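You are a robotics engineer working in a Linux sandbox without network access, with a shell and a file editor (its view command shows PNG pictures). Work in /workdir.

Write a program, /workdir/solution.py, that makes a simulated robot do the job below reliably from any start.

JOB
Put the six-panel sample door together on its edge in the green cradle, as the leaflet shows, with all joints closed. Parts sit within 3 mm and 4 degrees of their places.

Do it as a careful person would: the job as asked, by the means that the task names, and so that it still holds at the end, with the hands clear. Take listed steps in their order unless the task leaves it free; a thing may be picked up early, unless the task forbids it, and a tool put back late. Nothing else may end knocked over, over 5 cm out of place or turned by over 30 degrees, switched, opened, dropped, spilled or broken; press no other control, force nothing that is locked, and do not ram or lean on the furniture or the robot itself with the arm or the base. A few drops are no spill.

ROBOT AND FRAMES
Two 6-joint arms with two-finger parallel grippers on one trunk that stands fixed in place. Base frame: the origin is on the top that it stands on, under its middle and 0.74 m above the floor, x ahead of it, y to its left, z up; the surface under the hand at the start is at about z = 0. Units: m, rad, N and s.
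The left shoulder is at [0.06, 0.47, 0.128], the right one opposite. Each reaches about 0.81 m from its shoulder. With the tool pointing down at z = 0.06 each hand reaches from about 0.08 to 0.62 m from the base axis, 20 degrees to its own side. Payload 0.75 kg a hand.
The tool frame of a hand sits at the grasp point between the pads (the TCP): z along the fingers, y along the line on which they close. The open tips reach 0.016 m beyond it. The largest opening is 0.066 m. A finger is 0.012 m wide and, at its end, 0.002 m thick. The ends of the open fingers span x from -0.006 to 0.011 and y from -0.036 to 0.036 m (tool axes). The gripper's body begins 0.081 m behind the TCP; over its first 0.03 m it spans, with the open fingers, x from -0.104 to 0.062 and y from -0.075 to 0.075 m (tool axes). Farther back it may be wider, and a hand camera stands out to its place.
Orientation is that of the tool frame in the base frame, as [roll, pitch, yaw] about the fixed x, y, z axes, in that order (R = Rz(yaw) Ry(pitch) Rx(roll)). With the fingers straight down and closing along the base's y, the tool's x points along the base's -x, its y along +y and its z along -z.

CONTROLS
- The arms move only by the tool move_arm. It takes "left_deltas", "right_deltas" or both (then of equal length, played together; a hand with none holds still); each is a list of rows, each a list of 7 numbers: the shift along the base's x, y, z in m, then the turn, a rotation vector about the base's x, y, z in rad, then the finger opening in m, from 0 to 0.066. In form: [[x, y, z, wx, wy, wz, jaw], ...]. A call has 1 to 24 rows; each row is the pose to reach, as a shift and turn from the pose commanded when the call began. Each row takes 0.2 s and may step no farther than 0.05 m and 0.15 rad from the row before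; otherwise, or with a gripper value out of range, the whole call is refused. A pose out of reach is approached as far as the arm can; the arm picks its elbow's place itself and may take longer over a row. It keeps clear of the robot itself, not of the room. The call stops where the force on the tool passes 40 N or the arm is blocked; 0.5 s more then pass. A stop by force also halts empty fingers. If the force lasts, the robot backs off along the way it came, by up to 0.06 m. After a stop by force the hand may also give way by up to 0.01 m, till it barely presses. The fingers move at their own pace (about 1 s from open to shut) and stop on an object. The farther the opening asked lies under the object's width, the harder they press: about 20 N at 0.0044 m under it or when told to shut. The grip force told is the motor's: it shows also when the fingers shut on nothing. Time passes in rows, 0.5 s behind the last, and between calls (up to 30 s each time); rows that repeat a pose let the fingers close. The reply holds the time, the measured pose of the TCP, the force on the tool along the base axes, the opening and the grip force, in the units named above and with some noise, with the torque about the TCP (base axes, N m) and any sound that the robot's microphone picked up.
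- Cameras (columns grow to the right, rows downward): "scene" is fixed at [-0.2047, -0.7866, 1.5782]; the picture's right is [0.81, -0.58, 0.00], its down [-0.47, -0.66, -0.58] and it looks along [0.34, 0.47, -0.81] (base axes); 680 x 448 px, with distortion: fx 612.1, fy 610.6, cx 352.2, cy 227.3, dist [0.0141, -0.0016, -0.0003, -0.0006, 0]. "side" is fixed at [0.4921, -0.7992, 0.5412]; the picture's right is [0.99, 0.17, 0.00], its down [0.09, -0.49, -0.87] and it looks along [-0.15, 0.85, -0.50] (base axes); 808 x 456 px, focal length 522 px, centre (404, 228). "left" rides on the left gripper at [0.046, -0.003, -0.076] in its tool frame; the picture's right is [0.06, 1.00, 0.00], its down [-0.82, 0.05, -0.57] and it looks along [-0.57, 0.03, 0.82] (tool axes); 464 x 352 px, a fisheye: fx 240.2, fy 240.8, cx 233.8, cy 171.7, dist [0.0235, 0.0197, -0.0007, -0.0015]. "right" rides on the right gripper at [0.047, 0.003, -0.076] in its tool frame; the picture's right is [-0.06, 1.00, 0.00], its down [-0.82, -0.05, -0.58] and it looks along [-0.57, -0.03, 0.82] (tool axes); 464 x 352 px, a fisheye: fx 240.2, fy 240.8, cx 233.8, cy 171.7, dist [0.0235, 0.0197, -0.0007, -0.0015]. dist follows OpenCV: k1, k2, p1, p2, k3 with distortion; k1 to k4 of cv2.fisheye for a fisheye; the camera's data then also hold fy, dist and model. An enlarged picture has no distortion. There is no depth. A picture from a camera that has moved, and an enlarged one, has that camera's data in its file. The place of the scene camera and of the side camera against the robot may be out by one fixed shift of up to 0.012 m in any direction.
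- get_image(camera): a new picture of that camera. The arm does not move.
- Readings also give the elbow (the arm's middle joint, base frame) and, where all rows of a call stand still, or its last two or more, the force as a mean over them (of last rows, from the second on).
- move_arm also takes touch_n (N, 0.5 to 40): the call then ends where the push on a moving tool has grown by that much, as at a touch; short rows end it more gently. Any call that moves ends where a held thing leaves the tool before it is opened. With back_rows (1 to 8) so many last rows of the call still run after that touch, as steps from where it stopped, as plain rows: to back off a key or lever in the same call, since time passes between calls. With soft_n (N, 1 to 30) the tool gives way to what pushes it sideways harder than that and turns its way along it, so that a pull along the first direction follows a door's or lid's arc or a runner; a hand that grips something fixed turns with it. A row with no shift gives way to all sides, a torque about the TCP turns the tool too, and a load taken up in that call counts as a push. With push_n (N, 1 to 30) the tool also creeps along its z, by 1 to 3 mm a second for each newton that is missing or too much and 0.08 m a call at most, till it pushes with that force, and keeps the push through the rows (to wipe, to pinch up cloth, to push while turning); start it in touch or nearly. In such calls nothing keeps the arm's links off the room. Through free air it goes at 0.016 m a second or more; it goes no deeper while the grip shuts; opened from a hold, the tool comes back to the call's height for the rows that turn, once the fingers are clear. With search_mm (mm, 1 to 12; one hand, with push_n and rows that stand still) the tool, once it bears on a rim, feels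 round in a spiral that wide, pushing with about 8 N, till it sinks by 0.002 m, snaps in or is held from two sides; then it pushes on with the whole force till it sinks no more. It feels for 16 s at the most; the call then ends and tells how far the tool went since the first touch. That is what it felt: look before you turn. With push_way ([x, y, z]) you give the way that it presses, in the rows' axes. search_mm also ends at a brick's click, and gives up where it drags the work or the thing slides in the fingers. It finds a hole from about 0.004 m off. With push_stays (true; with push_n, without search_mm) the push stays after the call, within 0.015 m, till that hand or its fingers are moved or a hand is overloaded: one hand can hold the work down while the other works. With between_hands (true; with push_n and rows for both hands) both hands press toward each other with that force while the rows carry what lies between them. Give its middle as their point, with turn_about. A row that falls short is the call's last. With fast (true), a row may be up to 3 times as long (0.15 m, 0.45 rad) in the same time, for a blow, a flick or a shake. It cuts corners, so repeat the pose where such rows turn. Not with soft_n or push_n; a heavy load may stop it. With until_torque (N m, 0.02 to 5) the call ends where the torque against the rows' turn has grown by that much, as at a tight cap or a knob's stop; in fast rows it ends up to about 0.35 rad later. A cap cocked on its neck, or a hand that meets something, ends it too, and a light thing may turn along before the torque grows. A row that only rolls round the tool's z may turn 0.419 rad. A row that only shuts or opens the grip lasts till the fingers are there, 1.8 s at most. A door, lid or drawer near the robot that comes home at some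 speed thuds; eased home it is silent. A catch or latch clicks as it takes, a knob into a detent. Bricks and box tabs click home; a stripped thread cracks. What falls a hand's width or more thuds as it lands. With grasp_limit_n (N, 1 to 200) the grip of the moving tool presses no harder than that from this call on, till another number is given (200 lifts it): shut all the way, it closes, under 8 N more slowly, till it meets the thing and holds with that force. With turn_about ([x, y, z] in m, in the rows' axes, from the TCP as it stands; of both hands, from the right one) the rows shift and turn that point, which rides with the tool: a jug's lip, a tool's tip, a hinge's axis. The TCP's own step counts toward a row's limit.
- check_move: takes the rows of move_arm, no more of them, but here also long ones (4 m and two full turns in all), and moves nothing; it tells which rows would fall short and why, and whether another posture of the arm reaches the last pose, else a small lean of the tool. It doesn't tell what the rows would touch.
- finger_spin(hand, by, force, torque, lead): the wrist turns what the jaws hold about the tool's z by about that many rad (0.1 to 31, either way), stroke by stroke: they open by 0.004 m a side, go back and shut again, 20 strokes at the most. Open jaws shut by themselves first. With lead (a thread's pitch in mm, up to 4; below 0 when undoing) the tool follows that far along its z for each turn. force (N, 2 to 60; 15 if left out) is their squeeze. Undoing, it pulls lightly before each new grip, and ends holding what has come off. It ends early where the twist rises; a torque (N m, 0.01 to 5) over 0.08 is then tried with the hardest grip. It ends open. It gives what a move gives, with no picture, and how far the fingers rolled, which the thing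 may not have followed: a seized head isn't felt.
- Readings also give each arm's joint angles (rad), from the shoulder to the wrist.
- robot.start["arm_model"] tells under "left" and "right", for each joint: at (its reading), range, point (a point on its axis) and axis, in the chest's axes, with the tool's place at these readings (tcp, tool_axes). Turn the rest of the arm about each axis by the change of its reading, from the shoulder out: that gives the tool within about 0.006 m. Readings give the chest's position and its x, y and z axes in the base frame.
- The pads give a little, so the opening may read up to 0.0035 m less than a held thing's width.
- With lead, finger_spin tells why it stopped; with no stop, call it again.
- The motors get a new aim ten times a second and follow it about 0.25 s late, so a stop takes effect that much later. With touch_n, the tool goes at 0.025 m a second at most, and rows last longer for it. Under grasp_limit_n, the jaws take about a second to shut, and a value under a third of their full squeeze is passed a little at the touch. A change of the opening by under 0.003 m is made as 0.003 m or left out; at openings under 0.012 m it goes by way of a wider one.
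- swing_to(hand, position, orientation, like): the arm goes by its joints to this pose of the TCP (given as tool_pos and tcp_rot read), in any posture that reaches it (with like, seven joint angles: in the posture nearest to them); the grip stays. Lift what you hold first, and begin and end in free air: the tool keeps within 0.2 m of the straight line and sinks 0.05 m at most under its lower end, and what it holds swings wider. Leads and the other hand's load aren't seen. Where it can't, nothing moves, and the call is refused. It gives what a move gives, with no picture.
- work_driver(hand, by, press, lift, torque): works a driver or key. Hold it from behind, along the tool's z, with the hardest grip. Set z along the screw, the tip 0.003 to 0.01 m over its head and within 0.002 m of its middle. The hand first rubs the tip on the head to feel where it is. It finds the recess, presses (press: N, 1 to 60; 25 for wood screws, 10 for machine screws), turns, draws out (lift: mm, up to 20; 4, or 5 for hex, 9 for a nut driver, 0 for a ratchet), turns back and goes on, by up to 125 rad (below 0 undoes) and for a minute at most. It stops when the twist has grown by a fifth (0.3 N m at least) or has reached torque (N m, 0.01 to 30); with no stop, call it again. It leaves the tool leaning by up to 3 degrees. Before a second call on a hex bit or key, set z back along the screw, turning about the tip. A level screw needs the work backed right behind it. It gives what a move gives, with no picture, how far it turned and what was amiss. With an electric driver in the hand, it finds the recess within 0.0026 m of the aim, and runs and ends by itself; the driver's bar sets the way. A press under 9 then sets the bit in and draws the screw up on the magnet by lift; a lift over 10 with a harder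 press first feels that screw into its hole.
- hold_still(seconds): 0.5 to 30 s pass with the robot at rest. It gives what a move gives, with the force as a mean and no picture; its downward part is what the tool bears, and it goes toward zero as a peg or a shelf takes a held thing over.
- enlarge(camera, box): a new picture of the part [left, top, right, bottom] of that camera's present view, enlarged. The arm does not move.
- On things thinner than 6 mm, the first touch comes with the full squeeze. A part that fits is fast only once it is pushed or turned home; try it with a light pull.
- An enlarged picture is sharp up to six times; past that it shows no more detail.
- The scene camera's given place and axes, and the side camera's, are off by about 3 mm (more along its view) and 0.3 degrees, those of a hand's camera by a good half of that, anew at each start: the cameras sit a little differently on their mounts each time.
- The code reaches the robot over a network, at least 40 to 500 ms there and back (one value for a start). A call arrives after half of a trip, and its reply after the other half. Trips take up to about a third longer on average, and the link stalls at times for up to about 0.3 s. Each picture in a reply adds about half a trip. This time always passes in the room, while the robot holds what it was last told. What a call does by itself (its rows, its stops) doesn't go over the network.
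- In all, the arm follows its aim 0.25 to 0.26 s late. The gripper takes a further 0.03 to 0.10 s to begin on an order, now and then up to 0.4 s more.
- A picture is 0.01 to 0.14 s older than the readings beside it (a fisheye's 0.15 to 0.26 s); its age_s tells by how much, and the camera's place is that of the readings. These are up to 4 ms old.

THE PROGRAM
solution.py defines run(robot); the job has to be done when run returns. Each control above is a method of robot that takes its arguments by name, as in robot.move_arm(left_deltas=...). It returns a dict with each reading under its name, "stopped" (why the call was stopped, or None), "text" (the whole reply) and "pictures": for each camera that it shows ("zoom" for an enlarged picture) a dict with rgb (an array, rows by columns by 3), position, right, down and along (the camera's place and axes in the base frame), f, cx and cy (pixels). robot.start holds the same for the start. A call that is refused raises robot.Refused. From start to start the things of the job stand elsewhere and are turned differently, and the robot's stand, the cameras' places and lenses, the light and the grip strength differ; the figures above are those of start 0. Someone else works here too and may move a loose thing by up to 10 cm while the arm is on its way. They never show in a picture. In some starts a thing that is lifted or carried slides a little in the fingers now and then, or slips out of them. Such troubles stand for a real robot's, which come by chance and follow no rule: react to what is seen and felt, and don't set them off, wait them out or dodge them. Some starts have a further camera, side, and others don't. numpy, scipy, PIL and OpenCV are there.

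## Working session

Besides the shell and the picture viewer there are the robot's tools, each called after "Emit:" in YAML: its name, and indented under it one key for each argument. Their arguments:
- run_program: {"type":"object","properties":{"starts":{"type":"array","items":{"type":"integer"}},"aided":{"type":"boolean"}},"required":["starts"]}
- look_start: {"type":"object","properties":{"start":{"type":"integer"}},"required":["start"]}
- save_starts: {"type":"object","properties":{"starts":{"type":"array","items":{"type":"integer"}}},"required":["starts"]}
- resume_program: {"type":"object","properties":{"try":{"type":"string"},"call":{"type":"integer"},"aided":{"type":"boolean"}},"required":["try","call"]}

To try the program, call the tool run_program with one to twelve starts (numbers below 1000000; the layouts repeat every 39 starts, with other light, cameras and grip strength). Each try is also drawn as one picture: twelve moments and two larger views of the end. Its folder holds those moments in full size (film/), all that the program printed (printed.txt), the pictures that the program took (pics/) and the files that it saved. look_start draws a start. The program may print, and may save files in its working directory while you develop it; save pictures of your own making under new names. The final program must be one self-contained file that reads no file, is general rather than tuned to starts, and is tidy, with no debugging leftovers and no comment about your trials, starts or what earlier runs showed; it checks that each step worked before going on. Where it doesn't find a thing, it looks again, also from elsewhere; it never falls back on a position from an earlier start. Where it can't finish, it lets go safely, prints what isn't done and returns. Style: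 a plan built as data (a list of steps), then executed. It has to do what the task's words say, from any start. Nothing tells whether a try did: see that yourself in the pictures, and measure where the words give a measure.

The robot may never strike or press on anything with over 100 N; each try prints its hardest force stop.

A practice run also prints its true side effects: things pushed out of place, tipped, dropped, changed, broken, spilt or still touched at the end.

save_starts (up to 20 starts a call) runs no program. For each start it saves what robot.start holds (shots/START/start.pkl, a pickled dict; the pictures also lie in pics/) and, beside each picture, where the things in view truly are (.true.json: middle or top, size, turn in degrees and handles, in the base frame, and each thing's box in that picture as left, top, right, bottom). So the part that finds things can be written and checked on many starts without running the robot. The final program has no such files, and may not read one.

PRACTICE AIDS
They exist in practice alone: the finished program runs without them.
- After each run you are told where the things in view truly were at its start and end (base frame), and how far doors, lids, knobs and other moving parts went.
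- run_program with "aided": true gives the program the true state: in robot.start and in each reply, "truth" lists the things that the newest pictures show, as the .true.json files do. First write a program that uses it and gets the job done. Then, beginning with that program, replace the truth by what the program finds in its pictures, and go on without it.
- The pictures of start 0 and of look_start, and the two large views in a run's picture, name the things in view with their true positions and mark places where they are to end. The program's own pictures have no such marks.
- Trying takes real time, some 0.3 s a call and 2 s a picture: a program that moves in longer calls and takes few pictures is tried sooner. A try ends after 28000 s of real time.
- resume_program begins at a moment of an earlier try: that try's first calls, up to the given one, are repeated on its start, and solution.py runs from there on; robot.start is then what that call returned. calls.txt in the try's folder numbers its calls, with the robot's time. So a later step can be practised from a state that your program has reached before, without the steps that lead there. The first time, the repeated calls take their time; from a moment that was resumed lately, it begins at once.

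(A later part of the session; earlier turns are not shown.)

```bash
cd /workdir && cat src/00_head.py src/10_shapes.py src/20_kin.py
```

```text
"""Puts the six-panel sample door together on its edge in the green cradle.

The arms are soft and their readings are off by degrees, so everything is done by sight.
One Kalman filter (Belief) holds the errors of the arms and cameras and the pose of every
thing. Each picture updates it by fitting the things' edges. The leaflet's steps are data
(PLAN); for each of them a planner picks grips and hand-overs, and the result is checked.
"""
import copy
import functools
import itertools
from dataclasses import dataclass, replace

import cv2
import numpy as np
from scipy.sparse.csgraph import dijkstra
from scipy.spatial import ConvexHull
from scipy.spatial.transform import Rotation
from scipy.special import ndtr

MM = 1e-3
DEG = np.pi / 180
HANDS = ("left", "right")
EX, EY, EZ = np.eye(3)


class Trouble(Exception):
    """A step did not work out; the message says what was seen or felt."""


class NoWay(Trouble):
    """An arm cannot get to a posture without coming too near to something."""


class Lost(Trouble):
    """A part is not where it was believed to be."""

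    def __init__(self, part):
        super().__init__(f"the {part.kind} is not where it was")
        self.part = part


# ---------------------------------------------------------------- rigid motions

def unit(v):
    return v / (np.linalg.norm(v, axis=-1, keepdims=True) + 1e-12)


def skew(v):
    return np.array([[0, -v[2], v[1]], [v[2], 0, -v[0]], [-v[1], v[0], 0]])


def turn(vector):
    """The rotation matrix of a rotation vector."""
    angle = np.linalg.norm(vector)
    k = skew(np.asarray(vector) / (angle + 1e-15))
    return np.eye(3) + np.sin(angle) * k + (1 - np.cos(angle)) * k @ k


def turn_of(matrix):
    return Rotation.from_matrix(matrix[:3, :3]).as_rotvec()


def pose(place=(0, 0, 0), axes=np.eye(3)):
    result = np.eye(4)
    result[:3, :3], result[:3, 3] = axes, place
    return result


def poses(places, axes):
    result = np.tile(np.eye(4), (len(places), 1, 1))
    result[:, :3, :3], result[:, :3, 3] = axes, places
    return result


def random_poses(random, places):
    return poses(places, Rotation.from_quat(random.normal(size=(len(places), 4))).as_matrix())


def spin(axis, degrees):
    return pose(axes=turn(np.asarray(axis) * degrees * DEG))


def inverse(frame):
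    return pose(-frame[:3, :3].T @ frame[:3, 3], frame[:3, :3].T)


def carry(frame, points):
    return np.asarray(points) @ frame[:3, :3].T + frame[:3, 3]


def nudge(six):
    """The pose of a small shift and turn."""
    return pose(six[:3], turn(six[3:]))


def shifted(frame, by):
    return pose(frame[:3, 3] + by, frame[:3, :3])


def gap(goal, now):
    """The shift and the turn (base axes) that take one pose to another."""
    return np.r_[goal[:3, 3] - now[:3, 3], turn_of(goal[:3, :3] @ now[:3, :3].T)]


def moved(frame, six):
    return pose(frame[:3, 3] + six[:3], turn(six[3:]) @ frame[:3, :3])


def adjoint(frame):
    """Maps a twist (shift, turn) in a frame's own axes to one about the base origin."""
    axes = frame[:3, :3]
    result = np.zeros((6, 6))
    result[:3, :3] = result[3:, 3:] = axes
    result[:3, 3:] = skew(frame[:3, 3]) @ axes
    return result


def spread(shift_mm, turn_deg):
    """Six standard deviations, from mm and degrees."""
    return np.r_[np.broadcast_to(shift_mm, 3) * MM, np.broadcast_to(turn_deg, 3) * DEG]


# ---------------------------------------------------------------- shapes
# A part's own axes are those it has in the door: x along the stiles, y through, z up.

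TABLE, OAK, WALNUT, GREEN, STEEL, PAPER, ROBOT, ROOM = range(8)


class Boxes:
    """Boxes that stand for bodies when paths are checked. The frames may have a leading axis of postures."""

    def __init__(self, frames, half):
        self.frames, self.half = frames, half

    @staticmethod
    def around(pieces):
        low, high = (np.array([end(piece, axis=0) for piece in pieces]) * MM for end in (np.min, np.max))
        return Boxes(np.array([pose(middle) for middle in (low + high) / 2]), (high - low) / 2)

    @staticmethod
    def join(groups):
        return Boxes(np.concatenate([group.frames for group in groups], axis=-3),
                     np.vstack([group.half for group in groups]))

    def at(self, frames):
        return Boxes(frames[..., None, :, :] @ self.frames, self.half)

    def clearance(self, others, most=0.04):
        """For each posture, a lower bound of the distance from the other boxes (separating axes)."""
        frames = self.frames.reshape(-1, len(self.half), 4, 4)
        axes_b = others.frames[:, :3, :3]
        middles = np.tensordot(frames[..., :3, 3], axes_b, (2, 1)) - (others.frames[:, None, :3, 3] @ axes_b)[:, 0]
        outside = np.maximum(np.abs(middles) - others.half, 0)
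        k, a, b = np.nonzero((outside ** 2).sum(-1) < (most + np.linalg.norm(self.half, axis=1)[:, None]) ** 2)
        own = frames[k, a, :3, :3].transpose(0, 2, 1) @ axes_b[b]
        crossed = unit(np.cross(own[:, :, None], np.eye(3)).reshape(-1, 9, 3) + 1e-6)
        axes = np.concatenate([np.broadcast_to(np.eye(3), own.shape), own, crossed], axis=1)
        apart = (np.abs(axes @ middles[k, a, b, :, None]) - np.abs(axes) @ others.half[b, :, None]
                 - np.abs(axes @ own.transpose(0, 2, 1)) @ self.half[a, :, None]).max((1, 2), initial=-1)
        result = np.full(len(frames), most)
        np.minimum.at(result, k, apart)
        return result


class Shape:
    """A union of convex pieces, each given by its corners in mm."""

    def __init__(self, pieces, material, boxes=None):
        self.boxes = boxes or Boxes.around(pieces)
        self.pieces = [np.asarray(piece, float) * MM for piece in pieces]
        materials = np.broadcast_to(material, len(pieces))
        planes, edges, sides = [], [], []
        for corners in self.pieces:
            faces = ConvexHull(corners).equations
            faces = faces[np.unique(np.round(faces, 5) + 0.0, axis=0, return_index=True)[1]]
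            on_face = np.abs(corners @ faces[:, :3].T + faces[:, 3]) < 1e-6
            for a, b in itertools.combinations(range(len(corners)), 2):
                shared = np.flatnonzero(on_face[a] & on_face[b])
                if len(shared) > 1:
                    edges.append(corners[[a, b]])
                    sides.append(faces[shared[:2]])
            planes.append(faces)
        counts = [len(faces) for faces in planes]
        self.first = np.cumsum([0] + counts[:-1])
        self.piece_of = np.repeat(np.arange(len(counts)), counts)
        self.material = materials[self.piece_of]
        self.planes, self.edges, self.sides = np.vstack(planes), np.array(edges), np.array(sides)
        every = np.vstack(self.pieces)
        self.low, self.high = every.min(0), every.max(0)
        self.corners = np.array(list(itertools.product(*zip(self.low, self.high))))
        self.crosswise = np.abs(unit(self.edges[:, 1] - self.edges[:, 0])[:, np.argmax(self.high - self.low)]) < 0.5
        self.weight = 6700 * sum(ConvexHull(corners).volume for corners in self.pieces)     # N, if it is of wood
        self.levers = np.hypot(np.roll(self.high, 1), np.roll(self.high, 2))    # its farthest reach from each axis

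    def apart(self, frame, another):
        """How far its corners lie apart at the most in two poses."""
        return np.linalg.norm(carry(frame, self.corners) - carry(another, self.corners), axis=1).max()

    def skin(self):
        """Points spread over the faces of its box, and outward vectors as long as each point's share of the area."""
        random, count, half = np.random.default_rng(0), 150, self.boxes.half[0]
        areas = 8 * half.prod() / half
        outward = random.choice(np.eye(3), count, p=areas / areas.sum()) * np.resize([1, -1], (count, 1))
        return np.where(outward, outward, random.uniform(-1, 1, (count, 3))) * half, outward * areas.sum() / count

    def cast(self, origin, rays):
        """How far each ray goes before it hits the shape, and the plane that it hits."""
        depth, plane = np.full(len(rays), np.inf), np.zeros(len(rays), int)
        a, b = (self.low - origin) / (rays + 1e-12), (self.high - origin) / (rays + 1e-12)
        near = np.flatnonzero(np.maximum(np.minimum(a, b).max(1), 0) < np.maximum(a, b).min(1))
        if len(near):
            slope = self.planes[:, :3] @ rays[near].T + 1e-12
            t = -(self.planes[:, :3] @ origin + self.planes[:, 3])[:, None] / slope
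            entries = np.where(slope < 0, t, -np.inf)
            enter = np.maximum.reduceat(entries, self.first)
            leave = np.minimum.reduceat(np.where(slope > 0, t, np.inf), self.first)
            enter[(enter > leave) | (enter < 0)] = np.inf
            piece = enter.argmin(0)
            depth[near] = enter.min(0)
            plane[near] = np.where(self.piece_of[:, None] == piece, entries, -np.inf).argmax(0)
        return depth, plane


def block(x, y, z):
    """A box from three ranges; a single number stands for minus to plus that."""
    return np.array(list(itertools.product(*[(-r, r) if np.isscalar(r) else r for r in (x, y, z)])), float)


def chamfered(x, y, z, bevel):
    outer = block(x, y, z)
    inward = np.sign(outer.mean(0) - outer) * bevel
    return np.vstack([outer + inward * (1 - axis) for axis in np.eye(3)])


def mirrored(pieces, *axes):
    for axis in axes:
        pieces = pieces + [piece * (1 - 2 * axis) for piece in pieces]
    return pieces


HALF_THICK, HALF_GROOVE, GROOVE_DEPTH, HALF_TENON = 10, 3.4, 7.5, 3.0
SHOULDER, RAIL_END = 63, 83
END_RAIL_X, MIDDLE_RAIL_X, BAY_X = 182, 44, 112
CRADLE_FLOOR = 12


def cheeks(x, z):
    """The two boards on either side of a groove."""
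    return mirrored([block(x, (HALF_GROOVE, HALF_THICK), z)], EY)


def stile_shape():
    floor, deep = 16 - GROOVE_DEPTH, -6
    marks = [MIDDLE_RAIL_X - 9.5, MIDDLE_RAIL_X + 9.5, END_RAIL_X - 11.5, END_RAIL_X + 11.5, 200]
    half = [block(span, HALF_GROOVE, (-16, top))
            for span, top in zip(zip(marks, marks[1:]), (deep, floor, deep, 16))]
    return Shape(cheeks(200, 16) + [block(marks[0], HALF_GROOVE, (-16, floor))] + mirrored(half, EX), OAK,
                 Boxes.around([block(200, HALF_THICK, 16)]))


def rail_shape(half_width, half_tenon, grooves):
    """A rail with one groove has it on its +x side."""
    core = half_width - GROOVE_DEPTH
    body = block((-core if grooves == 2 else -half_width, core), HALF_GROOVE, SHOULDER)
    tenon = chamfered(half_tenon, HALF_TENON, (SHOULDER - 2, RAIL_END), 1.8)
    return Shape(cheeks(half_width, SHOULDER) + [body] + mirrored([tenon], EZ), OAK,
                 Boxes.around([block(half_width, HALF_THICK, SHOULDER), block(half_tenon, HALF_TENON, RAIL_END)]))


def muntin_shape(half_length):
    stub = chamfered((half_length - 2, half_length + 6.5), HALF_TENON, 5.3, 1.8)
    body = block(half_length, HALF_GROOVE, 12 - GROOVE_DEPTH)
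    return Shape(cheeks(half_length, 12) + [body] + mirrored([stub], EX), OAK,
                 Boxes.around([block(half_length, HALF_THICK, 12), block(half_length + 6.5, HALF_TENON, 5.3)]))


def panel_shape(half_length):
    field = np.vstack([block(half_length - 8.5, 3, 23.5), block(half_length - 18, 7, 14.2)])
    return Shape([chamfered(half_length, 3, 32.1, 1.1), field], WALNUT)


def cradle_shape():
    floor = CRADLE_FLOOR
    cheek = [(x, y, z) for x in (119.7, 179.7)
             for y, z in ((10.3, floor), (10.3, 27), (12.8, 33.2), (22, 33.2), (28.3, floor))]
    stop = [(x, y, z) for y in (-20, 20)
            for x, z in ((200.3, floor), (200.3, 24), (203.3, 30.2), (214.6, 30.2), (214.6, floor))]
    screw = [(197.7 + 4.5 * np.cos(a), 27 + 4.5 * np.sin(a), z) for a in np.arange(8) * np.pi / 4 for z in (floor, 15)]
    green = [block(214.6, 35, (0, floor))] + mirrored([np.array(cheek)], EX, EY) + mirrored([np.array(stop)], EX)
    return Shape(green + mirrored([np.array(screw)], EX, EY), [GREEN] * len(green) + [STEEL] * 4, Boxes.around(green))


SLOTS = (-48, 0, 48)


def rest_shape():
    ribs = [block(68, (slot + side * 3.4, slot + side * 12.3), (10, 19)) for slot in SLOTS for side in (-1, 1)]
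    return Shape([block(68, 68, (0, 10))] + ribs, OAK, Boxes.around([block(68, 68, (0, 19))]))


def leaflet_shape():
    """A sheet that leans back over its foot. Its origin lies under the middle of the sheet's lower edge."""
    sheet, lean = block(210, (0, 6), (0, 322)), spin(EX, -35)
    return Shape([carry(shifted(lean, 7 * EZ), sheet)], PAPER,
                 Boxes.join([Boxes.around([sheet, block(190, (0, 60), (0, 240))]).at(shifted(lean, 7 * MM * EZ)),
                             Boxes.around([block(190, (110, 197), (0, 150))])]))


SHAPES = {
    "stile": stile_shape(), "end rail": rail_shape(18, 11, 1), "middle rail": rail_shape(16, 9, 2),
    "long muntin": muntin_shape(51.4), "short muntin": muntin_shape(27.4),
    "large panel": panel_shape(58.5), "small panel": panel_shape(34.5),
    "cradle": cradle_shape(), "rest": rest_shape(), "leaflet": leaflet_shape(),
}

# The hand in tool axes. A finger's inner face is at y = 0; it is a V of two legs on a root.
FINGER = Shape([
    np.vstack([block((-6, 11), (-1, 4), (17,)), block((-9, 14), (-1, 10), (2,))]),
    np.vstack([block((-9, 2), (-1, 10), (2,)), block((-30, -18), (-1, 26), (-56,))]),
    np.vstack([block((2, 14), (-1, 10), (2,)), block((23, 36), (-1, 26), (-56,))]),
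    block((-30, 36), (-1, 27), (-83, -50))], ROBOT,
    Boxes.around([block((-6, 11), (0, 4), (10, 16)), block((-8, 13), (0, 8), (0, 10)),
                  block((-13, 18), (0, 12), (-14, 0)), block((-18, 23), (0, 16), (-28, -14)),
                  block((-23, 29), (0, 20), (-42, -28)), block((-29, 35), (0, 25), (-83, -42))]))
PALM = Shape([block((-22, 28), 75, (-111, -81)), block((-28, 28), 35, (-215, -111)),
              block((-104, -24), 26, (-150, -95))], ROBOT)
PAD, TIP = np.array([[2.5, 0, 8], [2.5, 0, 16]]) * MM      # the middle of the pads, and their end
DOWNWARD = np.diag([-1.0, 1.0, -1.0])
LENS = Shape([block((36, 62), 15, (-96, -71))], ROBOT)
# The arm's links from the shoulder, with the arm stretched upward.
UPPER_ARM = Shape([block((-25, 25), 25, (110, 270)), block((-25, 95), 50, (265, 335))], ROBOT)
FOREARM = Shape([block((35, 85), 50, (290, 360)), block((28, 92), 32, (360, 610))], ROBOT)
FOOT = Boxes.around([block(110, 110, (-128, -116)), block((-190, 75), 75, (-116, -50)), block(45, 55, (-50, 25))])
SLAB = Boxes.around([block(2000, 2000, (-200, 0))])
POST = Boxes.around([block((-200, 45), 50, (0, 700))])
WALLS = Boxes.around([block((0, 200), 2000, (0, 1000)), block(2000, (0, 200), (0, 1000))])  # about their corner


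def finger_frames(opening):
    return pose([0, opening / 2, 0]), pose([0, -opening / 2, 0], np.diag([1.0, -1.0, 1.0]))


def hand_boxes(opening):
    return Boxes.join([PALM.boxes, LENS.boxes] + [FINGER.boxes.at(frame) for frame in finger_frames(opening)])


# ---------------------------------------------------------------- kinematics

JOINTS = [0, 1, 3, 4, 5, 6]          # the third of the seven readings is no joint
JOINT_AXES = np.array([EZ, EY, EY, EZ, EY, EZ])     # with the arm stretched upward


def joint_motions(axes, points, angles):
    """How each link has moved when the joints have turned by these angles (any leading axes)."""
    angles = np.asarray(angles)
    frame, frames = np.eye(4), []
    for i, (axis, point) in enumerate(zip(axes, points)):
        k, angle = skew(axis), angles[..., i, None, None]
        step = np.broadcast_to(np.eye(4), angles.shape[:-1] + (4, 4)).copy()
        step[..., :3, :3] += np.sin(angle) * k + (1 - np.cos(angle)) * (k @ k)
        step[..., :3, 3] = point - step[..., :3, :3] @ point
        frame = frame @ step
        frames.append(frame)
    return frames


class Chain:
    """One arm as its motors know it: waist, shoulder and elbow in a plane, then a spherical wrist."""

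    def __init__(self, start, hand):
        model = start["arm_model"][hand]
        axes, points, at, self.range = (np.array(model[key])[JOINTS] for key in ("axis", "point", "at", "range"))
        self.shoulder = points[1] + start["chest position"]
        upper = carry(joint_motions(unit(axes), points, -at)[1], points[2]) - points[1]
        self.upper, self.kink = np.hypot(upper[0], upper[2]), np.arctan2(upper[0], upper[2])
        self.fore, self.hand = np.linalg.norm([points[4] - points[2], model["tcp"] - points[4]], axis=1)
        elbow = self.shoulder + upper * [1, 0, 1]
        self.points = np.array([self.shoulder] * 2 + [elbow] + [elbow + self.fore * EZ] * 3)
        self.home = pose(self.points[-1] + self.hand * EZ)
        self.shunned = []       # postures in which the arm has been stopped

    def links(self, angles):
        """The poses of the upper arm, the forearm and the tool."""
        motions = joint_motions(JOINT_AXES, self.points, angles)
        return motions[1] @ pose(self.shoulder), motions[2] @ pose(self.shoulder), motions[5] @ self.home

    def tool(self, angles):
        return self.links(angles)[2]

    def twists(self, angles):
        """Columns: each joint's twist about the base origin."""
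        motions = np.array(joint_motions(JOINT_AXES, self.points, angles))
        axes = (motions[:, :3, :3] @ JOINT_AXES[..., None])[..., 0]
        points = (motions[:, :3, :3] @ self.points[..., None])[..., 0] + motions[:, :3, 3]
        return np.vstack([np.cross(points, axes).T, axes.T])

    def torques(self, angles, load):
        """What the joints have to bear, from the weights (N) at the elbow, the wrist and the tool."""
        motions = joint_motions(JOINT_AXES, self.points, angles[..., None, :] + 1e-6 * np.eye(7, 6))
        weights = (1, self.points[2], 5.2), (2, self.points[4], 5.65), (5, self.home[:3, 3], 2.5 + load)
        energy = sum(weight * motions[link][..., 2, :] @ np.r_[point, 1] for link, point, weight in weights)
        return (energy[..., :6] - energy[..., 6:]) / 1e-6

    def solve(self, tools):
        """Joint angles for a stack of poses (elbow up, wrist bent forward), and the reach to spare in m."""
        tools = np.asarray(tools)
        wrist = tools[..., :3, 3] - self.hand * tools[..., :3, 2] - self.shoulder
        waist = np.arctan2(wrist[..., 1], wrist[..., 0])
        length = np.linalg.norm(wrist, axis=-1)
        lean = np.arctan2(np.hypot(wrist[..., 0], wrist[..., 1]), wrist[..., 2])
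        a, b = self.upper, self.fore
        shoulder = lean - np.arccos(np.clip((a * a + length ** 2 - b * b) / (2 * a * length), -1, 1)) - self.kink
        pitch = lean + np.arccos(np.clip((b * b + length ** 2 - a * a) / (2 * b * length), -1, 1))
        cw, sw, cp, sp = np.cos(waist), np.sin(waist), np.cos(pitch), np.sin(pitch)
        forearm = np.stack([np.stack([cw * cp, sw * cp, -sp], -1), np.stack([-sw, cw, 0 * cw], -1),
                            np.stack([cw * sp, sw * sp, cp], -1)], -2)
        rest = forearm @ tools[..., :3, :3]
        return np.stack([waist, shoulder, pitch - shoulder, np.arctan2(rest[..., 1, 2], rest[..., 0, 2]),
                         np.arccos(np.clip(rest[..., 2, 2], -1, 1)),
                         np.arctan2(rest[..., 2, 1], -rest[..., 2, 0])], -1), a + b - length

    def strain(self, angles, spare, reserve=0.0):
        """The cost of postures: it grows toward the ends of joints and reach, a straight wrist and the arm's foot."""
        room = np.minimum(angles - self.range[:, 0], self.range[:, 1] - angles).min(-1)
        bend, roll = angles[..., 4], angles[..., 5]
        housing = 0.104 * np.maximum(-np.cos(roll), 0) + 0.026 * np.abs(np.sin(roll))   # stands out toward the forearm
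        folded = np.pi / 2 + np.arctan2(0.05, housing) - np.arcsin(0.035 / np.hypot(0.05, housing))
        out, up = (self.upper * part(angles[..., 1] + self.kink) + self.fore * part(angles[..., 1] + angles[..., 2])
                   for part in (np.sin, np.cos))        # the wrist from the shoulder
        slack = np.stack([room - 0.08, (spare - 0.010) * 8, bend - 0.25, folded - bend,
                          np.maximum(out - 0.185, up - 0.09) * 12])
        shunned = sum(5 * np.exp(-((angles - posture) ** 2).sum(-1) / 0.2) for posture in self.shunned)
        return np.where(slack.min(0) > reserve, np.exp(-np.maximum(slack, 0) / 0.2).sum(0) + shunned, np.inf)
```

```bash
cd /workdir && cat src/30_edges.py
```

```text
# ---------------------------------------------------------------- edges in pictures

# Rough colours; only the differences between them are used.
COLOURS = np.log([(130, 125, 135), (185, 130, 70), (105, 62, 45), (75, 115, 90),
                  (45, 42, 45), (215, 205, 208), (45, 43, 46), (90, 90, 90)])
COLOUR_METRIC = np.eye(3) - 0.9 / 3     # brightness counts little: shadows change it
TABLE_TOP = 1.6 * MM                    # the table hides this much of what lies on it
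TABLE_CORNER = (-0.08, -0.7)            # its free corner; plain walls stand at the opposite one


class Picture:
    """An enlarged picture, which has no distortion."""

    def __init__(self, hand, data):
        self.hand = hand
        self.f, self.centre = data["f"], np.array([data["cx"], data["cy"]]) - 0.5
        self.rgb = cv2.GaussianBlur(data["rgb"].astype(np.float32), (0, 0), 0.8) + 4
        self.size = np.array(self.rgb.shape[1::-1])

    def project(self, local):
        return self.centre + self.f * local[..., :2] / local[..., 2:]

    def rays(self, pixels):
        return np.c_[(pixels - self.centre) / self.f, np.ones(len(pixels))]

    def colours(self, pixels):
        """The colours at a two-dimensional array of pixels; NaN outside the picture."""
        return cv2.remap(self.rgb, pixels.astype(np.float32), None, cv2.INTER_LINEAR,
                         borderMode=cv2.BORDER_CONSTANT, borderValue=(np.nan,) * 3)


def camera_frame(data):
    axes = Rotation.from_matrix(np.array([data["right"], data["down"], data["along"]]).T)
    return pose(data["position"], axes.as_matrix())


def lens_pixels(data, local):
    """Where points in a camera's axes lie in its plain, distorted picture."""
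    radius = np.hypot(local[:, 0], local[:, 1]) + 1e-9
    angle = np.minimum(np.arctan2(radius, local[:, 2]), 1.3)
    if data.get("model") == "fisheye":
        reach = angle * (1 + sum(k * angle ** (2 * i + 2) for i, k in enumerate(data["dist"])))
    else:
        reach = np.tan(angle)
    return np.array([data["cx"], data["cy"]]) + data["f"] * local[:, :2] * (reach / radius)[:, None]


def cast_scene(bodies, origin, rays):
    """For each ray the depth, body, material and normal of what it hits, the table or the room if nothing else."""
    depth = np.where(rays[:, 2] < -1e-6, (TABLE_TOP - origin[2]) / np.minimum(rays[:, 2], -1e-6), 9.0)
    beyond = (origin[:2] + np.minimum(depth, 1)[:, None] * rays[:, :2] < TABLE_CORNER).any(1)
    owner, material, normal = np.full(len(rays), -1), np.where(beyond, ROOM, TABLE), np.tile(EZ, (len(rays), 1))
    for index, (shape, frame) in enumerate(bodies):
        far, plane = shape.cast(carry(inverse(frame), origin), rays @ frame[:3, :3])
        hit = far < depth
        depth[hit], owner[hit], material[hit] = far[hit], index, shape.material[plane[hit]]
        normal[hit] = shape.planes[plane[hit], :3] @ frame[:3, :3].T
    return depth, owner, material, normal


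def edge_points(picture, camera, shape, frame, spacing):
    """Points (camera axes) along the edges that face the camera, their way in the picture, and their edge."""
    eye = carry(inverse(frame), camera[:3, 3])
    which = np.flatnonzero((shape.sides[..., :3] @ eye + shape.sides[..., 3] > 0).any(1))
    ends = carry(inverse(camera), np.maximum(carry(frame, shape.edges[which]), [-9, -9, TABLE_TOP]))
    low, high = (3 - picture.centre) / picture.f, (picture.size - 4 - picture.centre) / picture.f
    walls = np.array([[1, 0, -low[0]], [0, 1, -low[1]], [-1, 0, high[0]], [0, -1, high[1]], [0, 0, 1]])
    a, b = np.moveaxis(ends @ walls.T - [0, 0, 0, 0, 0.03], 1, 0)
    cut = a / (a - b + 1e-15)
    t0, t1 = np.where(a < 0, np.where(b > a, cut, 2), 0).max(1), np.where(b < 0, np.where(b < a, cut, -1), 1).min(1)
    keep = t0 < t1
    start, step = ends[keep, 0], ends[keep, 1] - ends[keep, 0]
    first, last = start + t0[keep, None] * step, start + t1[keep, None] * step
    run = picture.project(last) - picture.project(first)
    count = (np.linalg.norm(run, axis=1) / spacing + 0.3).astype(int)
    edge = np.repeat(np.arange(len(count)), count)
    share = ((np.arange(len(edge)) - (np.cumsum(count) - count)[edge] + 0.5) / count[edge])[:, None]
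    near, far = (1 - share) / first[edge, 2:], share / last[edge, 2:]
    return (near * first[edge] + far * last[edge]) / (near + far), unit(run)[edge], which[keep][edge]


class Edges:
    """Points on the edges that a camera should see of some bodies, and what it does see near them."""

    def __init__(self, picture, camera, bodies, wanted, spacing=9):
        found = [edge_points(picture, camera, *bodies[i], spacing) for i in wanted]
        local, along, edge = (np.concatenate(column) for column in zip(*found))
        body = np.repeat(wanted, [len(points) for points, _, _ in found])
        crosswise = np.concatenate([bodies[i][0].crosswise[edge] for i, (_, _, edge) in zip(wanted, found)])
        pixel, across, depth = picture.project(local), along @ [[0, 1], [-1, 0]], local[:, 2]

        def beside(chosen, pixels):
            aside = np.vstack([pixel[chosen] - pixels * across[chosen], pixel[chosen] + pixels * across[chosen]])
            hits = cast_scene(bodies, camera[:3, 3], picture.rays(aside) @ camera[:3, :3].T)
            return [np.array(np.split(column, 2)) for column in hits]

        far, owner, material, normal = beside(slice(None), 1.2)
        slack = 0.5 * MM + 5 * depth / picture.f
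        mixed = (material[0] != material[1]) & (material != ROOM).all(0)
        crease = ((normal[0] * normal[1]).sum(1) < 0.95) | (np.abs(far[0] - far[1]) > 2 * slack)
        keep = ((far > depth - slack).all(0) & ((owner == body) & (far < depth + slack)).any(0)
                & (material != ROBOT).all(0) & (mixed | crease))
        _, _, outer_material, outer_normal = beside(keep, 4.5)      # an edge close to another is no use
        alone = ((outer_normal * normal[:, keep]).sum(2) > 0.95).all(0) | mixed[keep]
        keep[keep] = alone & (outer_material == material[:, keep]).all(0)
        self.picture, self.body, self.edge = picture, body[keep], (body * 1000 + edge)[keep]
        self.pixel, self.along, self.across = pixel[keep], along[keep], across[keep]
        self.depth, self.mixed, self.material = depth[keep], mixed[keep], material[:, keep]
        self.all_wood = np.isin(self.material, (OAK, WALNUT)).all(0)
        self.at_end = crosswise[keep] & self.mixed & ~self.all_wood
        self.points = carry(camera, local[keep])
        slant = (self.across * local[keep, :2]).sum(1) / self.depth
        gain = np.c_[self.across, -slant] * (picture.f / self.depth)[:, None] @ camera[:3, :3].T
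        self.rows = np.c_[gain, np.cross(self.points, gain)]    # pixels across the edge per twist

    def seek(self, reach, most=6):
        """Notes the likeliest steps of colour within reach pixels across each edge point."""
        half = int(reach.max()) + 4
        offsets = np.arange(-half, half + 1)
        line = self.pixel[:, None] + offsets[:, None] * self.across[:, None]
        profile = np.mean([self.picture.colours(line + t * self.along[:, None]) for t in (-3, -1, 1, 3)], axis=0)
        level = (profile[:, :-6] + profile[:, 6:] + profile[:, 3:-3]) / 3
        step = np.nan_to_num((profile[:, 4:-2] - profile[:, 2:-4]) / level) * 1.6
        expected = COLOURS[self.material[1]] - COLOURS[self.material[0]]
        expected = expected @ COLOUR_METRIC / ((expected @ COLOUR_METRIC * expected).sum(1, keepdims=True) + 1e-9)
        shade = np.abs(step.mean(2))
        tint = np.linalg.norm(step - step.mean(2, keepdims=True), axis=2)
        response = np.where(self.mixed[:, None], (step * expected[:, None]).sum(2) / 0.5,
                            np.maximum(shade - 0.8 * tint, 0.3 * shade) / 0.12)
        before, here, after = response[:, :-2], response[:, 1:-1], response[:, 2:]
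        place = offsets[4:-4] + (before - after) / (2 * np.minimum(before - 2 * here + after, -1e-6))
        contrast = np.nan_to_num(np.tanh(np.log(profile[:, 7:-1].mean(2) / profile[:, 1:-7].mean(2))))
        place += contrast * np.where(self.mixed, 0.37 + self.picture.f / 1250, 0.2)[:, None]    # bright sides swell
        strength = np.where((here >= before) & (here > after) & (np.abs(place) < reach[:, None] + 1), here, 0)
        best = np.argsort(-strength * np.exp(-(offsets[4:-4] / reach[:, None]) ** 2), axis=1)[:, :most]
        strength = np.clip((np.take_along_axis(strength, best, 1) - 0.2) / 0.8, 0, 1)
        self.strength = strength * np.where(self.mixed, 1, 0.4)[:, None]
        self.place = np.where(strength > 0, np.take_along_axis(place, best, 1), 0)
        self.blur = np.hypot(0.7, 0.12 * MM * self.picture.f / self.depth)

    def matches(self, shift, width):
        """How well each noted step agrees with the edges shifted by so many pixels."""
        return self.strength * np.exp(-0.5 * ((self.place - shift[..., None]) / width[:, None]) ** 2)

    def support(self, matched):
        """For each body in good view, the share of its edges that was found; less, if its ends were not.

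        Edges within wood may not show.
        """
        weight = np.where(self.all_wood, np.maximum(matched, 0.2), self.mixed)
        total, found, ends, ends_found = (np.bincount(self.body, count) for count in (
            weight, weight * matched, self.at_end, self.at_end * matched))
        return {index: min(found[index] / total[index], 0.35 + 0.65 * (ends_found[index] + 1) / (ends[index] + 1))
                for index in np.flatnonzero(total >= 10)}

    def score(self, shift, width):
        return 0.25 * np.log1p(self.matches(shift, width).sum(-1) / 0.08).sum(-1)


def guess_widely(edges, gain, offset, random, count=400, keep=5):
    """Likely values of u ~ N(0, 1) where the edges shift by offset + gain @ u, from a particle filter."""
    u, weight = np.zeros((count, gain.shape[1])), np.ones(count)
    cov = np.eye(gain.shape[1])
    merit = edges.strength.max(1) ** 2 / (0.3 + edges.strength.sum(1))
    for _ in range(60):
        doubt = (gain @ cov * gain).sum(1)
        choice = merit * np.log1p(doubt / edges.blur ** 2) * (doubt > 2 * edges.blur ** 2)
        if choice.sum() < 1e-6:
            break
        i = random.choice(len(choice), p=choice / choice.sum())
        merit[i] = 0
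        variance = doubt[i] + edges.blur[i] ** 2
        misses = edges.place[i] - (offset[i] + u @ gain[i])[:, None]
        odds = np.c_[edges.strength[i] * np.exp(-0.5 * misses ** 2 / variance) / np.sqrt(variance),
                     np.full(count, 0.1 / max(np.sqrt(variance), 5))].cumsum(1)
        misses = np.c_[misses, random.normal(size=count) * np.sqrt(variance)]
        picked = (odds < random.random((count, 1)) * odds[:, -1:]).sum(1)
        kalman = cov @ gain[i] / variance
        u += misses[np.arange(count), picked][:, None] * kalman
        cov -= np.outer(kalman, kalman) * variance
        weight *= odds[:, -1] / odds[:, -1].mean()
        if weight.sum() ** 2 < 0.3 * count * (weight ** 2).sum():
            u, weight = u[random.choice(count, count, p=weight / weight.sum())], np.ones(count)
    u = np.unique(u, axis=0)
    scores = edges.score(offset + u @ gain.T, 2 * edges.blur) - 0.5 * (u ** 2).sum(1)
    return u[np.argsort(-scores)[:keep]]


def settle(edges, gain, offset, u, widths, use=True):
    """Refines u on the nearest steps. Also gives the information won and how well each point matched."""
    _, edge = np.unique(edges.edge, return_inverse=True)
    for width in widths:
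        match = edges.matches(offset + gain @ u, edges.blur * width)
        share = match / (match.sum(1, keepdims=True) + 0.05)
        matched = share.sum(1)
        aim = (share * edges.place).sum(1) / (matched + 1e-9)
        crowd = np.maximum(1, np.bincount(edge, matched)[edge] / 3)     # points of one edge err together
        weight = use * matched / crowd / (edges.blur * np.sqrt(width)) ** 2
        information = np.eye(len(u)) + gain.T * weight @ gain
        u = np.linalg.solve(information, gain.T @ (weight * (aim - offset)))
    return u, information, matched
```

```bash
cd /workdir && cat src/40_belief.py
```

```text
# ---------------------------------------------------------------- what is believed

STOCK = {"cradle": 1, "leaflet": 1, "rest": 2, "stile": 2, "end rail": 2, "middle rail": 2,
         "long muntin": 2, "short muntin": 1, "large panel": 4, "small panel": 2}
PARTS = list(STOCK)[3:]
MADE_OF = {wood: [kind for kind in PARTS if SHAPES[kind].material[0] == wood] for wood in (OAK, WALNUT)}


class Thing:
    """Its frame is in the base frame or, while a hand holds it, in that hand's tool frame."""

    def __init__(self, kind, frame, rows):
        self.kind, self.shape, self.frame, self.rows = kind, SHAPES[kind], frame, rows
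        self.holder = None
        self.place = None       # its place in the door, once it is there
        self.groove_seen = False

    @property
    def is_loose(self):
        return self.place is None and self.kind not in ("cradle", "leaflet")


def without(cov, rows):
    return np.delete(np.delete(cov, rows, 0), rows, 1)


class Belief:
    """A Kalman filter over the errors of both arms and the poses of all things.

    An arm has 24 errors: of its joints, its foot, its camera's mount, and a wobble of the tool that
    is forgotten as the arm moves on. A thing's error is a small shift and turn in its own axes.
    """
    OFFSETS, FOOT, WOBBLE, MOUNT = range(4)
    PRIOR = np.array([np.array([1.5, 0.8, 0.8, 3.5, 2.0, 1.5]) * DEG, spread(4, 0.4),
                      spread(0.6, 0.15), spread(2, 0.2)])
    NOISE = spread(0.1, 0.04)       # of one reading

    def __init__(self, start):
        self.chain = {hand: Chain(start, hand) for hand in HANDS}
        self.errors = np.zeros((len(HANDS), 4, 6))
        self.cov = np.diag(np.tile(self.PRIOR.ravel(), len(HANDS)) ** 2)
        self.things, self.angles, self.opening = [], {}, {}
        self.corner = np.array([0.74, 0.58, 0])     # of the walls; the nearest it can be, until it is seen
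        self.random = np.random.default_rng(0)
        self.mount = {hand: inverse(read_tool(start, hand)) @ camera_frame(start["pictures"][hand]) for hand in HANDS}
        for hand in HANDS:
            self.angles[hand] = self.chain[hand].solve(read_tool(start, hand))[0]
            self.opening[hand] = start[hand + "_gripper_width"]

    # -- the arms

    @staticmethod
    def rows(hand, group):
        first = 24 * HANDS.index(hand) + 6 * group
        return slice(first, first + 6)

    def error(self, hand, group):
        return self.errors[HANDS.index(hand), group]

    def foot(self, hand):
        shoulder = pose(self.chain[hand].shoulder)
        return shoulder @ nudge(self.error(hand, self.FOOT)) @ inverse(shoulder)

    def links(self, hand, angles=None):
        """Where the upper arm, the forearm and the tool truly are at these readings."""
        angles = self.angles[hand] if angles is None else angles
        upper, fore, tool = self.chain[hand].links(angles + self.error(hand, self.OFFSETS))
        foot = self.foot(hand)
        return foot @ upper, foot @ fore, foot @ tool @ nudge(self.error(hand, self.WOBBLE))

    def tool(self, hand, angles=None):
        return self.links(hand, angles)[2]

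    def lens(self, hand):
        return self.mount[hand] @ nudge(self.error(hand, self.MOUNT))

    def camera(self, hand):
        return self.tool(hand) @ self.lens(hand)

    def solve(self, hand, tools, reserve=0.0):
        """The readings at which the tool truly has these poses, and the strain of those postures."""
        chain = self.chain[hand]
        angles, spare = chain.solve(inverse(self.foot(hand)) @ tools @ inverse(nudge(self.error(hand, self.WOBBLE))))
        angles = angles - self.error(hand, self.OFFSETS)
        return angles, chain.strain(angles, spare, reserve)

    def tool_gain(self, hand):
        """The tool's twist about the base origin for each error."""
        chain, gain = self.chain[hand], np.zeros((6, len(self.cov)))
        gain[:, self.rows(hand, self.OFFSETS)] = chain.twists(self.angles[hand] + self.error(hand, self.OFFSETS))
        gain[:, self.rows(hand, self.FOOT)] = adjoint(pose(chain.shoulder))
        gain[:, self.rows(hand, self.WOBBLE)] = adjoint(self.tool(hand))
        return gain

    def camera_gain(self, hand):
        gain = self.tool_gain(hand)
        gain[:, self.rows(hand, self.MOUNT)] = adjoint(self.camera(hand))
        return gain

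    def note_tool(self, hand, read):
        """Takes in a new reading of the tool's pose."""
        angles = self.chain[hand].solve(read)[0]
        kept = np.exp(-np.linalg.norm(angles - self.angles[hand]) / 0.6)
        rows = self.rows(hand, self.WOBBLE)
        self.error(hand, self.WOBBLE)[:] *= kept
        self.cov[rows] *= kept
        self.cov[:, rows] *= kept
        self.loosen(rows, np.hypot(self.PRIOR[self.WOBBLE] * np.sqrt(1 - kept ** 2), self.NOISE))
        self.angles[hand] = angles

    def set_arms(self, angles, opening):
        for hand in HANDS:
            self.note_tool(hand, self.chain[hand].tool(angles[hand]))
        self.opening = dict(opening)

    def robot_bodies(self, hand, own_view):
        upper, fore, tool = self.links(hand)
        fingers = [(FINGER, tool @ frame) for frame in finger_frames(self.opening[hand])]
        return fingers + [(PALM, tool), (UPPER_ARM, upper), (FOREARM, fore)] + ([] if own_view else [(LENS, tool)])

    # -- the things

    def add(self, kind, frame, doubt):
        thing = Thing(kind, frame, slice(len(self.cov), len(self.cov) + 6))
        self.cov = np.pad(self.cov, (0, 6))
        self.things.append(thing)
        self.loosen(thing.rows, doubt)
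        return thing

    def remove(self, thing):
        self.cov = without(self.cov, thing.rows)
        self.things.remove(thing)
        for index, other in enumerate(self.things):
            first = self.errors.size + 6 * index
            other.rows = slice(first, first + 6)

    def only(self, kind):
        return next(thing for thing in self.things if thing.kind == kind)

    def count(self, kind, which=bool):
        return sum(thing.kind == kind and which(thing) for thing in self.things)

    def lacking(self, kinds=STOCK):
        return [kind for kind in kinds if self.count(kind) < STOCK[kind]]

    def frame(self, thing):
        return self.tool(thing.holder) @ thing.frame if thing.holder else thing.frame

    def gain(self, thing):
        gain = self.tool_gain(thing.holder) if thing.holder else np.zeros((6, len(self.cov)))
        gain[:, thing.rows] = adjoint(self.frame(thing))
        return gain

    def held_by(self, hand):
        return next((thing for thing in self.things if thing.holder == hand), None)

    def hand_to(self, thing, holder):
        """From now on the thing goes with this hand, or stays where it is if there is none."""
        frame, gain = self.frame(thing), self.gain(thing)
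        change = np.eye(len(self.cov))
        change[thing.rows] = adjoint(inverse(frame)) @ (gain - self.tool_gain(holder) if holder else gain)
        self.cov = change @ self.cov @ change.T
        thing.holder, thing.frame = holder, inverse(self.tool(holder)) @ frame if holder else frame

    def turn_over(self, thing, half_turn):
        change = np.eye(len(self.cov))
        change[thing.rows, thing.rows] = adjoint(inverse(half_turn))
        self.cov = change @ self.cov @ change.T
        thing.frame = thing.frame @ half_turn

    def loosen(self, rows, doubt):
        self.cov[rows, rows] += np.diag(doubt ** 2)

    def loosen_thing(self, thing, doubt, about=None):
        """The thing may have moved by this much in the axes of a frame: the base's at its middle, if none is given."""
        frame = self.frame(thing)
        gain = adjoint(inverse(frame) @ (pose(frame[:3, 3]) if about is None else about)) * doubt
        self.cov[thing.rows, thing.rows] += gain @ gain.T

    def apply(self, change):
        self.errors = self.errors + change[:self.errors.size].reshape(self.errors.shape)
        for thing in self.things:
            thing.frame = thing.frame @ nudge(change[thing.rows])

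    def measure(self, gain, miss, doubt):
        """Takes in that gain @ errors = miss, to within doubt."""
        kalman = self.cov @ gain.T @ np.linalg.inv(gain @ self.cov @ gain.T + np.diag(doubt ** 2))
        self.apply(kalman @ miss)
        self.cov = self.cov - kalman @ gain @ self.cov

    def put(self, thing, base, place, doubt):
        """Whatever was known of a thing, it now has this place on another, to within doubt."""
        change = np.eye(len(self.cov))
        thing.frame = base.frame @ place
        change[thing.rows] = adjoint(inverse(thing.frame)) @ self.gain(base)
        self.cov = change @ self.cov @ change.T
        self.loosen(thing.rows, doubt)

    def tie(self, thing, base, place, doubt):
        """Takes in that a thing has this place on another, to within doubt."""
        gain = adjoint(inverse(thing.frame)) @ (self.gain(thing) - self.gain(base))
        self.measure(gain, gap(inverse(thing.frame) @ base.frame @ place, np.eye(4)), doubt)

    def note_grasp(self, thing, hand):
        """The thing now goes with this hand, square between its pads."""
        self.hand_to(thing, hand)
        pads = self.tool(hand) @ pose(PAD)
        self.loosen_thing(thing, spread((0.8, 2, 0.8), (3, 1.5, 3)), pads)
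        held = inverse(pose(PAD)) @ thing.frame
        normal = max(np.r_[held[:3, :3].T, -held[:3, :3].T], key=lambda axis: axis[1])
        lean = np.cross(normal, EY)
        gain = adjoint(inverse(pads)) @ (self.gain(thing) - self.tool_gain(hand))
        self.measure(gain[[1, 3, 5]], np.array([-held[:3, 3] @ normal, lean[0], lean[2]]), spread(0.5, 1)[[1, 3, 5]])

    def loosen_grip(self, thing, slide, swing):
        """A held thing may have slid by so many mm and swung by so many degrees between the pads."""
        self.loosen_thing(thing, spread((slide, 0.2, slide), (0.35, swing, 0.35)), self.tool(thing.holder) @ pose(PAD))

    def copy(self):
        twin = copy.copy(self)
        twin.errors, twin.cov, twin.things = self.errors.copy(), self.cov.copy(), list(map(copy.copy, self.things))
        twin.angles, twin.opening = dict(self.angles), dict(self.opening)
        return twin

    # -- pictures

    def bodies(self, viewer):
        robot = [body for hand in HANDS for body in self.robot_bodies(hand, hand == viewer)]
        return [(thing.shape, self.frame(thing)) for thing in self.things] + robot

    def edges(self, picture, root, wanted):
        """The edges that a picture should show, and by how many pixels each error in root's columns shifts them."""
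        edges = Edges(picture, self.camera(picture.hand), self.bodies(picture.hand), wanted)
        gain, eye = np.zeros((len(edges.body), root.shape[1])), self.camera_gain(picture.hand)
        for index in np.unique(edges.body):
            chosen = edges.body == index
            gain[chosen] = edges.rows[chosen] @ ((self.gain(self.things[index]) - eye) @ root)
        return edges, gain

    def fit(self, picture, wanted):
        """The errors that fit a picture best, their covariance, the fit's score and each thing's support."""
        variances, axes = np.linalg.eigh(self.cov)
        root = axes * np.sqrt(np.maximum(variances, 0))
        u, left_out = np.zeros(len(root)), []
        for attempt in range(3):
            trial = self.copy()
            trial.apply(root @ u)
            edges, gain = trial.edges(picture, root, wanted)
            if len(gain) < 8:
                return None
            offset, doubt, before = -gain @ u, np.linalg.norm(gain, axis=1), gain @ u
            edges.seek(np.clip(3 * doubt, 6, 110 if attempt == 0 else 12))
            starts = [u]
            if attempt == 0 and np.percentile(doubt / edges.blur, 90) > 2:
                sizes, ways = np.linalg.eigh(gain.T @ gain)
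                ways = ways[:, sizes > 1]
                starts += list(guess_widely(edges, gain @ ways, offset, self.random) @ ways.T)
            use = ~np.isin(edges.body, left_out)
            fits = [settle(edges, gain, offset, start, (4, 3, 2, 1.5, 1.5), use) for start in starts]
            scores = [edges.score(offset + gain @ fit[0], 1.5 * edges.blur) - 0.5 * fit[0] @ fit[0] for fit in fits]
            u, information, matched = fits[int(np.argmax(scores))]
            support = edges.support(matched)
            poor = [index for index, share in support.items() if share < 0.35]
            if poor == left_out and np.abs(gain @ u - before).max() < 3:
                break
            left_out = poor
        merit = max(scores) - np.where(edges.mixed, 0.25, 0.14).sum()
        return Fit(root @ u, root @ np.linalg.solve(information, root.T), merit, support, edges, matched)

    def see(self, picture, unmoved=()):
        """Takes in a picture. Gives the support of each thing that it should show well.

        Loose things that it does not show where expected may have slid a little, on the table or in the fingers.
        """
        wanted = [index for index, thing in enumerate(self.things) if thing.kind != "leaflet"]     # its print misleads
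        fit = self.fit(picture, wanted) if wanted else None
        if fit is None:
            return {}
        trial = self.copy()
        poor = [trial.things[index] for index, share in fit.support.items()
                if share < 0.55 and self.things[index].is_loose and self.things[index] not in unmoved]
        for thing in poor:
            if thing.holder:
                trial.loosen_grip(thing, 5, 8)
            else:
                trial.loosen_thing(thing, spread((4, 4, 1.5), 2))
        second = poor and trial.fit(picture, wanted)
        if second and second.merit > fit.merit + 1.5:
            fit = second
        if max(fit.support.values(), default=0) > 0.45:
            self.take(fit)
        return {self.things[index]: share for index, share in fit.support.items()}

    def take(self, fit):
        self.apply(fit.change)
        self.cov = fit.cov


@dataclass
class Fit:
    change: np.ndarray
    cov: np.ndarray
    merit: float        # above 0 if its edges are found more often than by chance
    support: dict
    edges: Edges
    matched: np.ndarray


def read_tool(reply, hand):
    return pose(reply[hand + "_tool_pos"], Rotation.from_euler("xyz", reply[hand + "_tcp_rot"]).as_matrix())
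```

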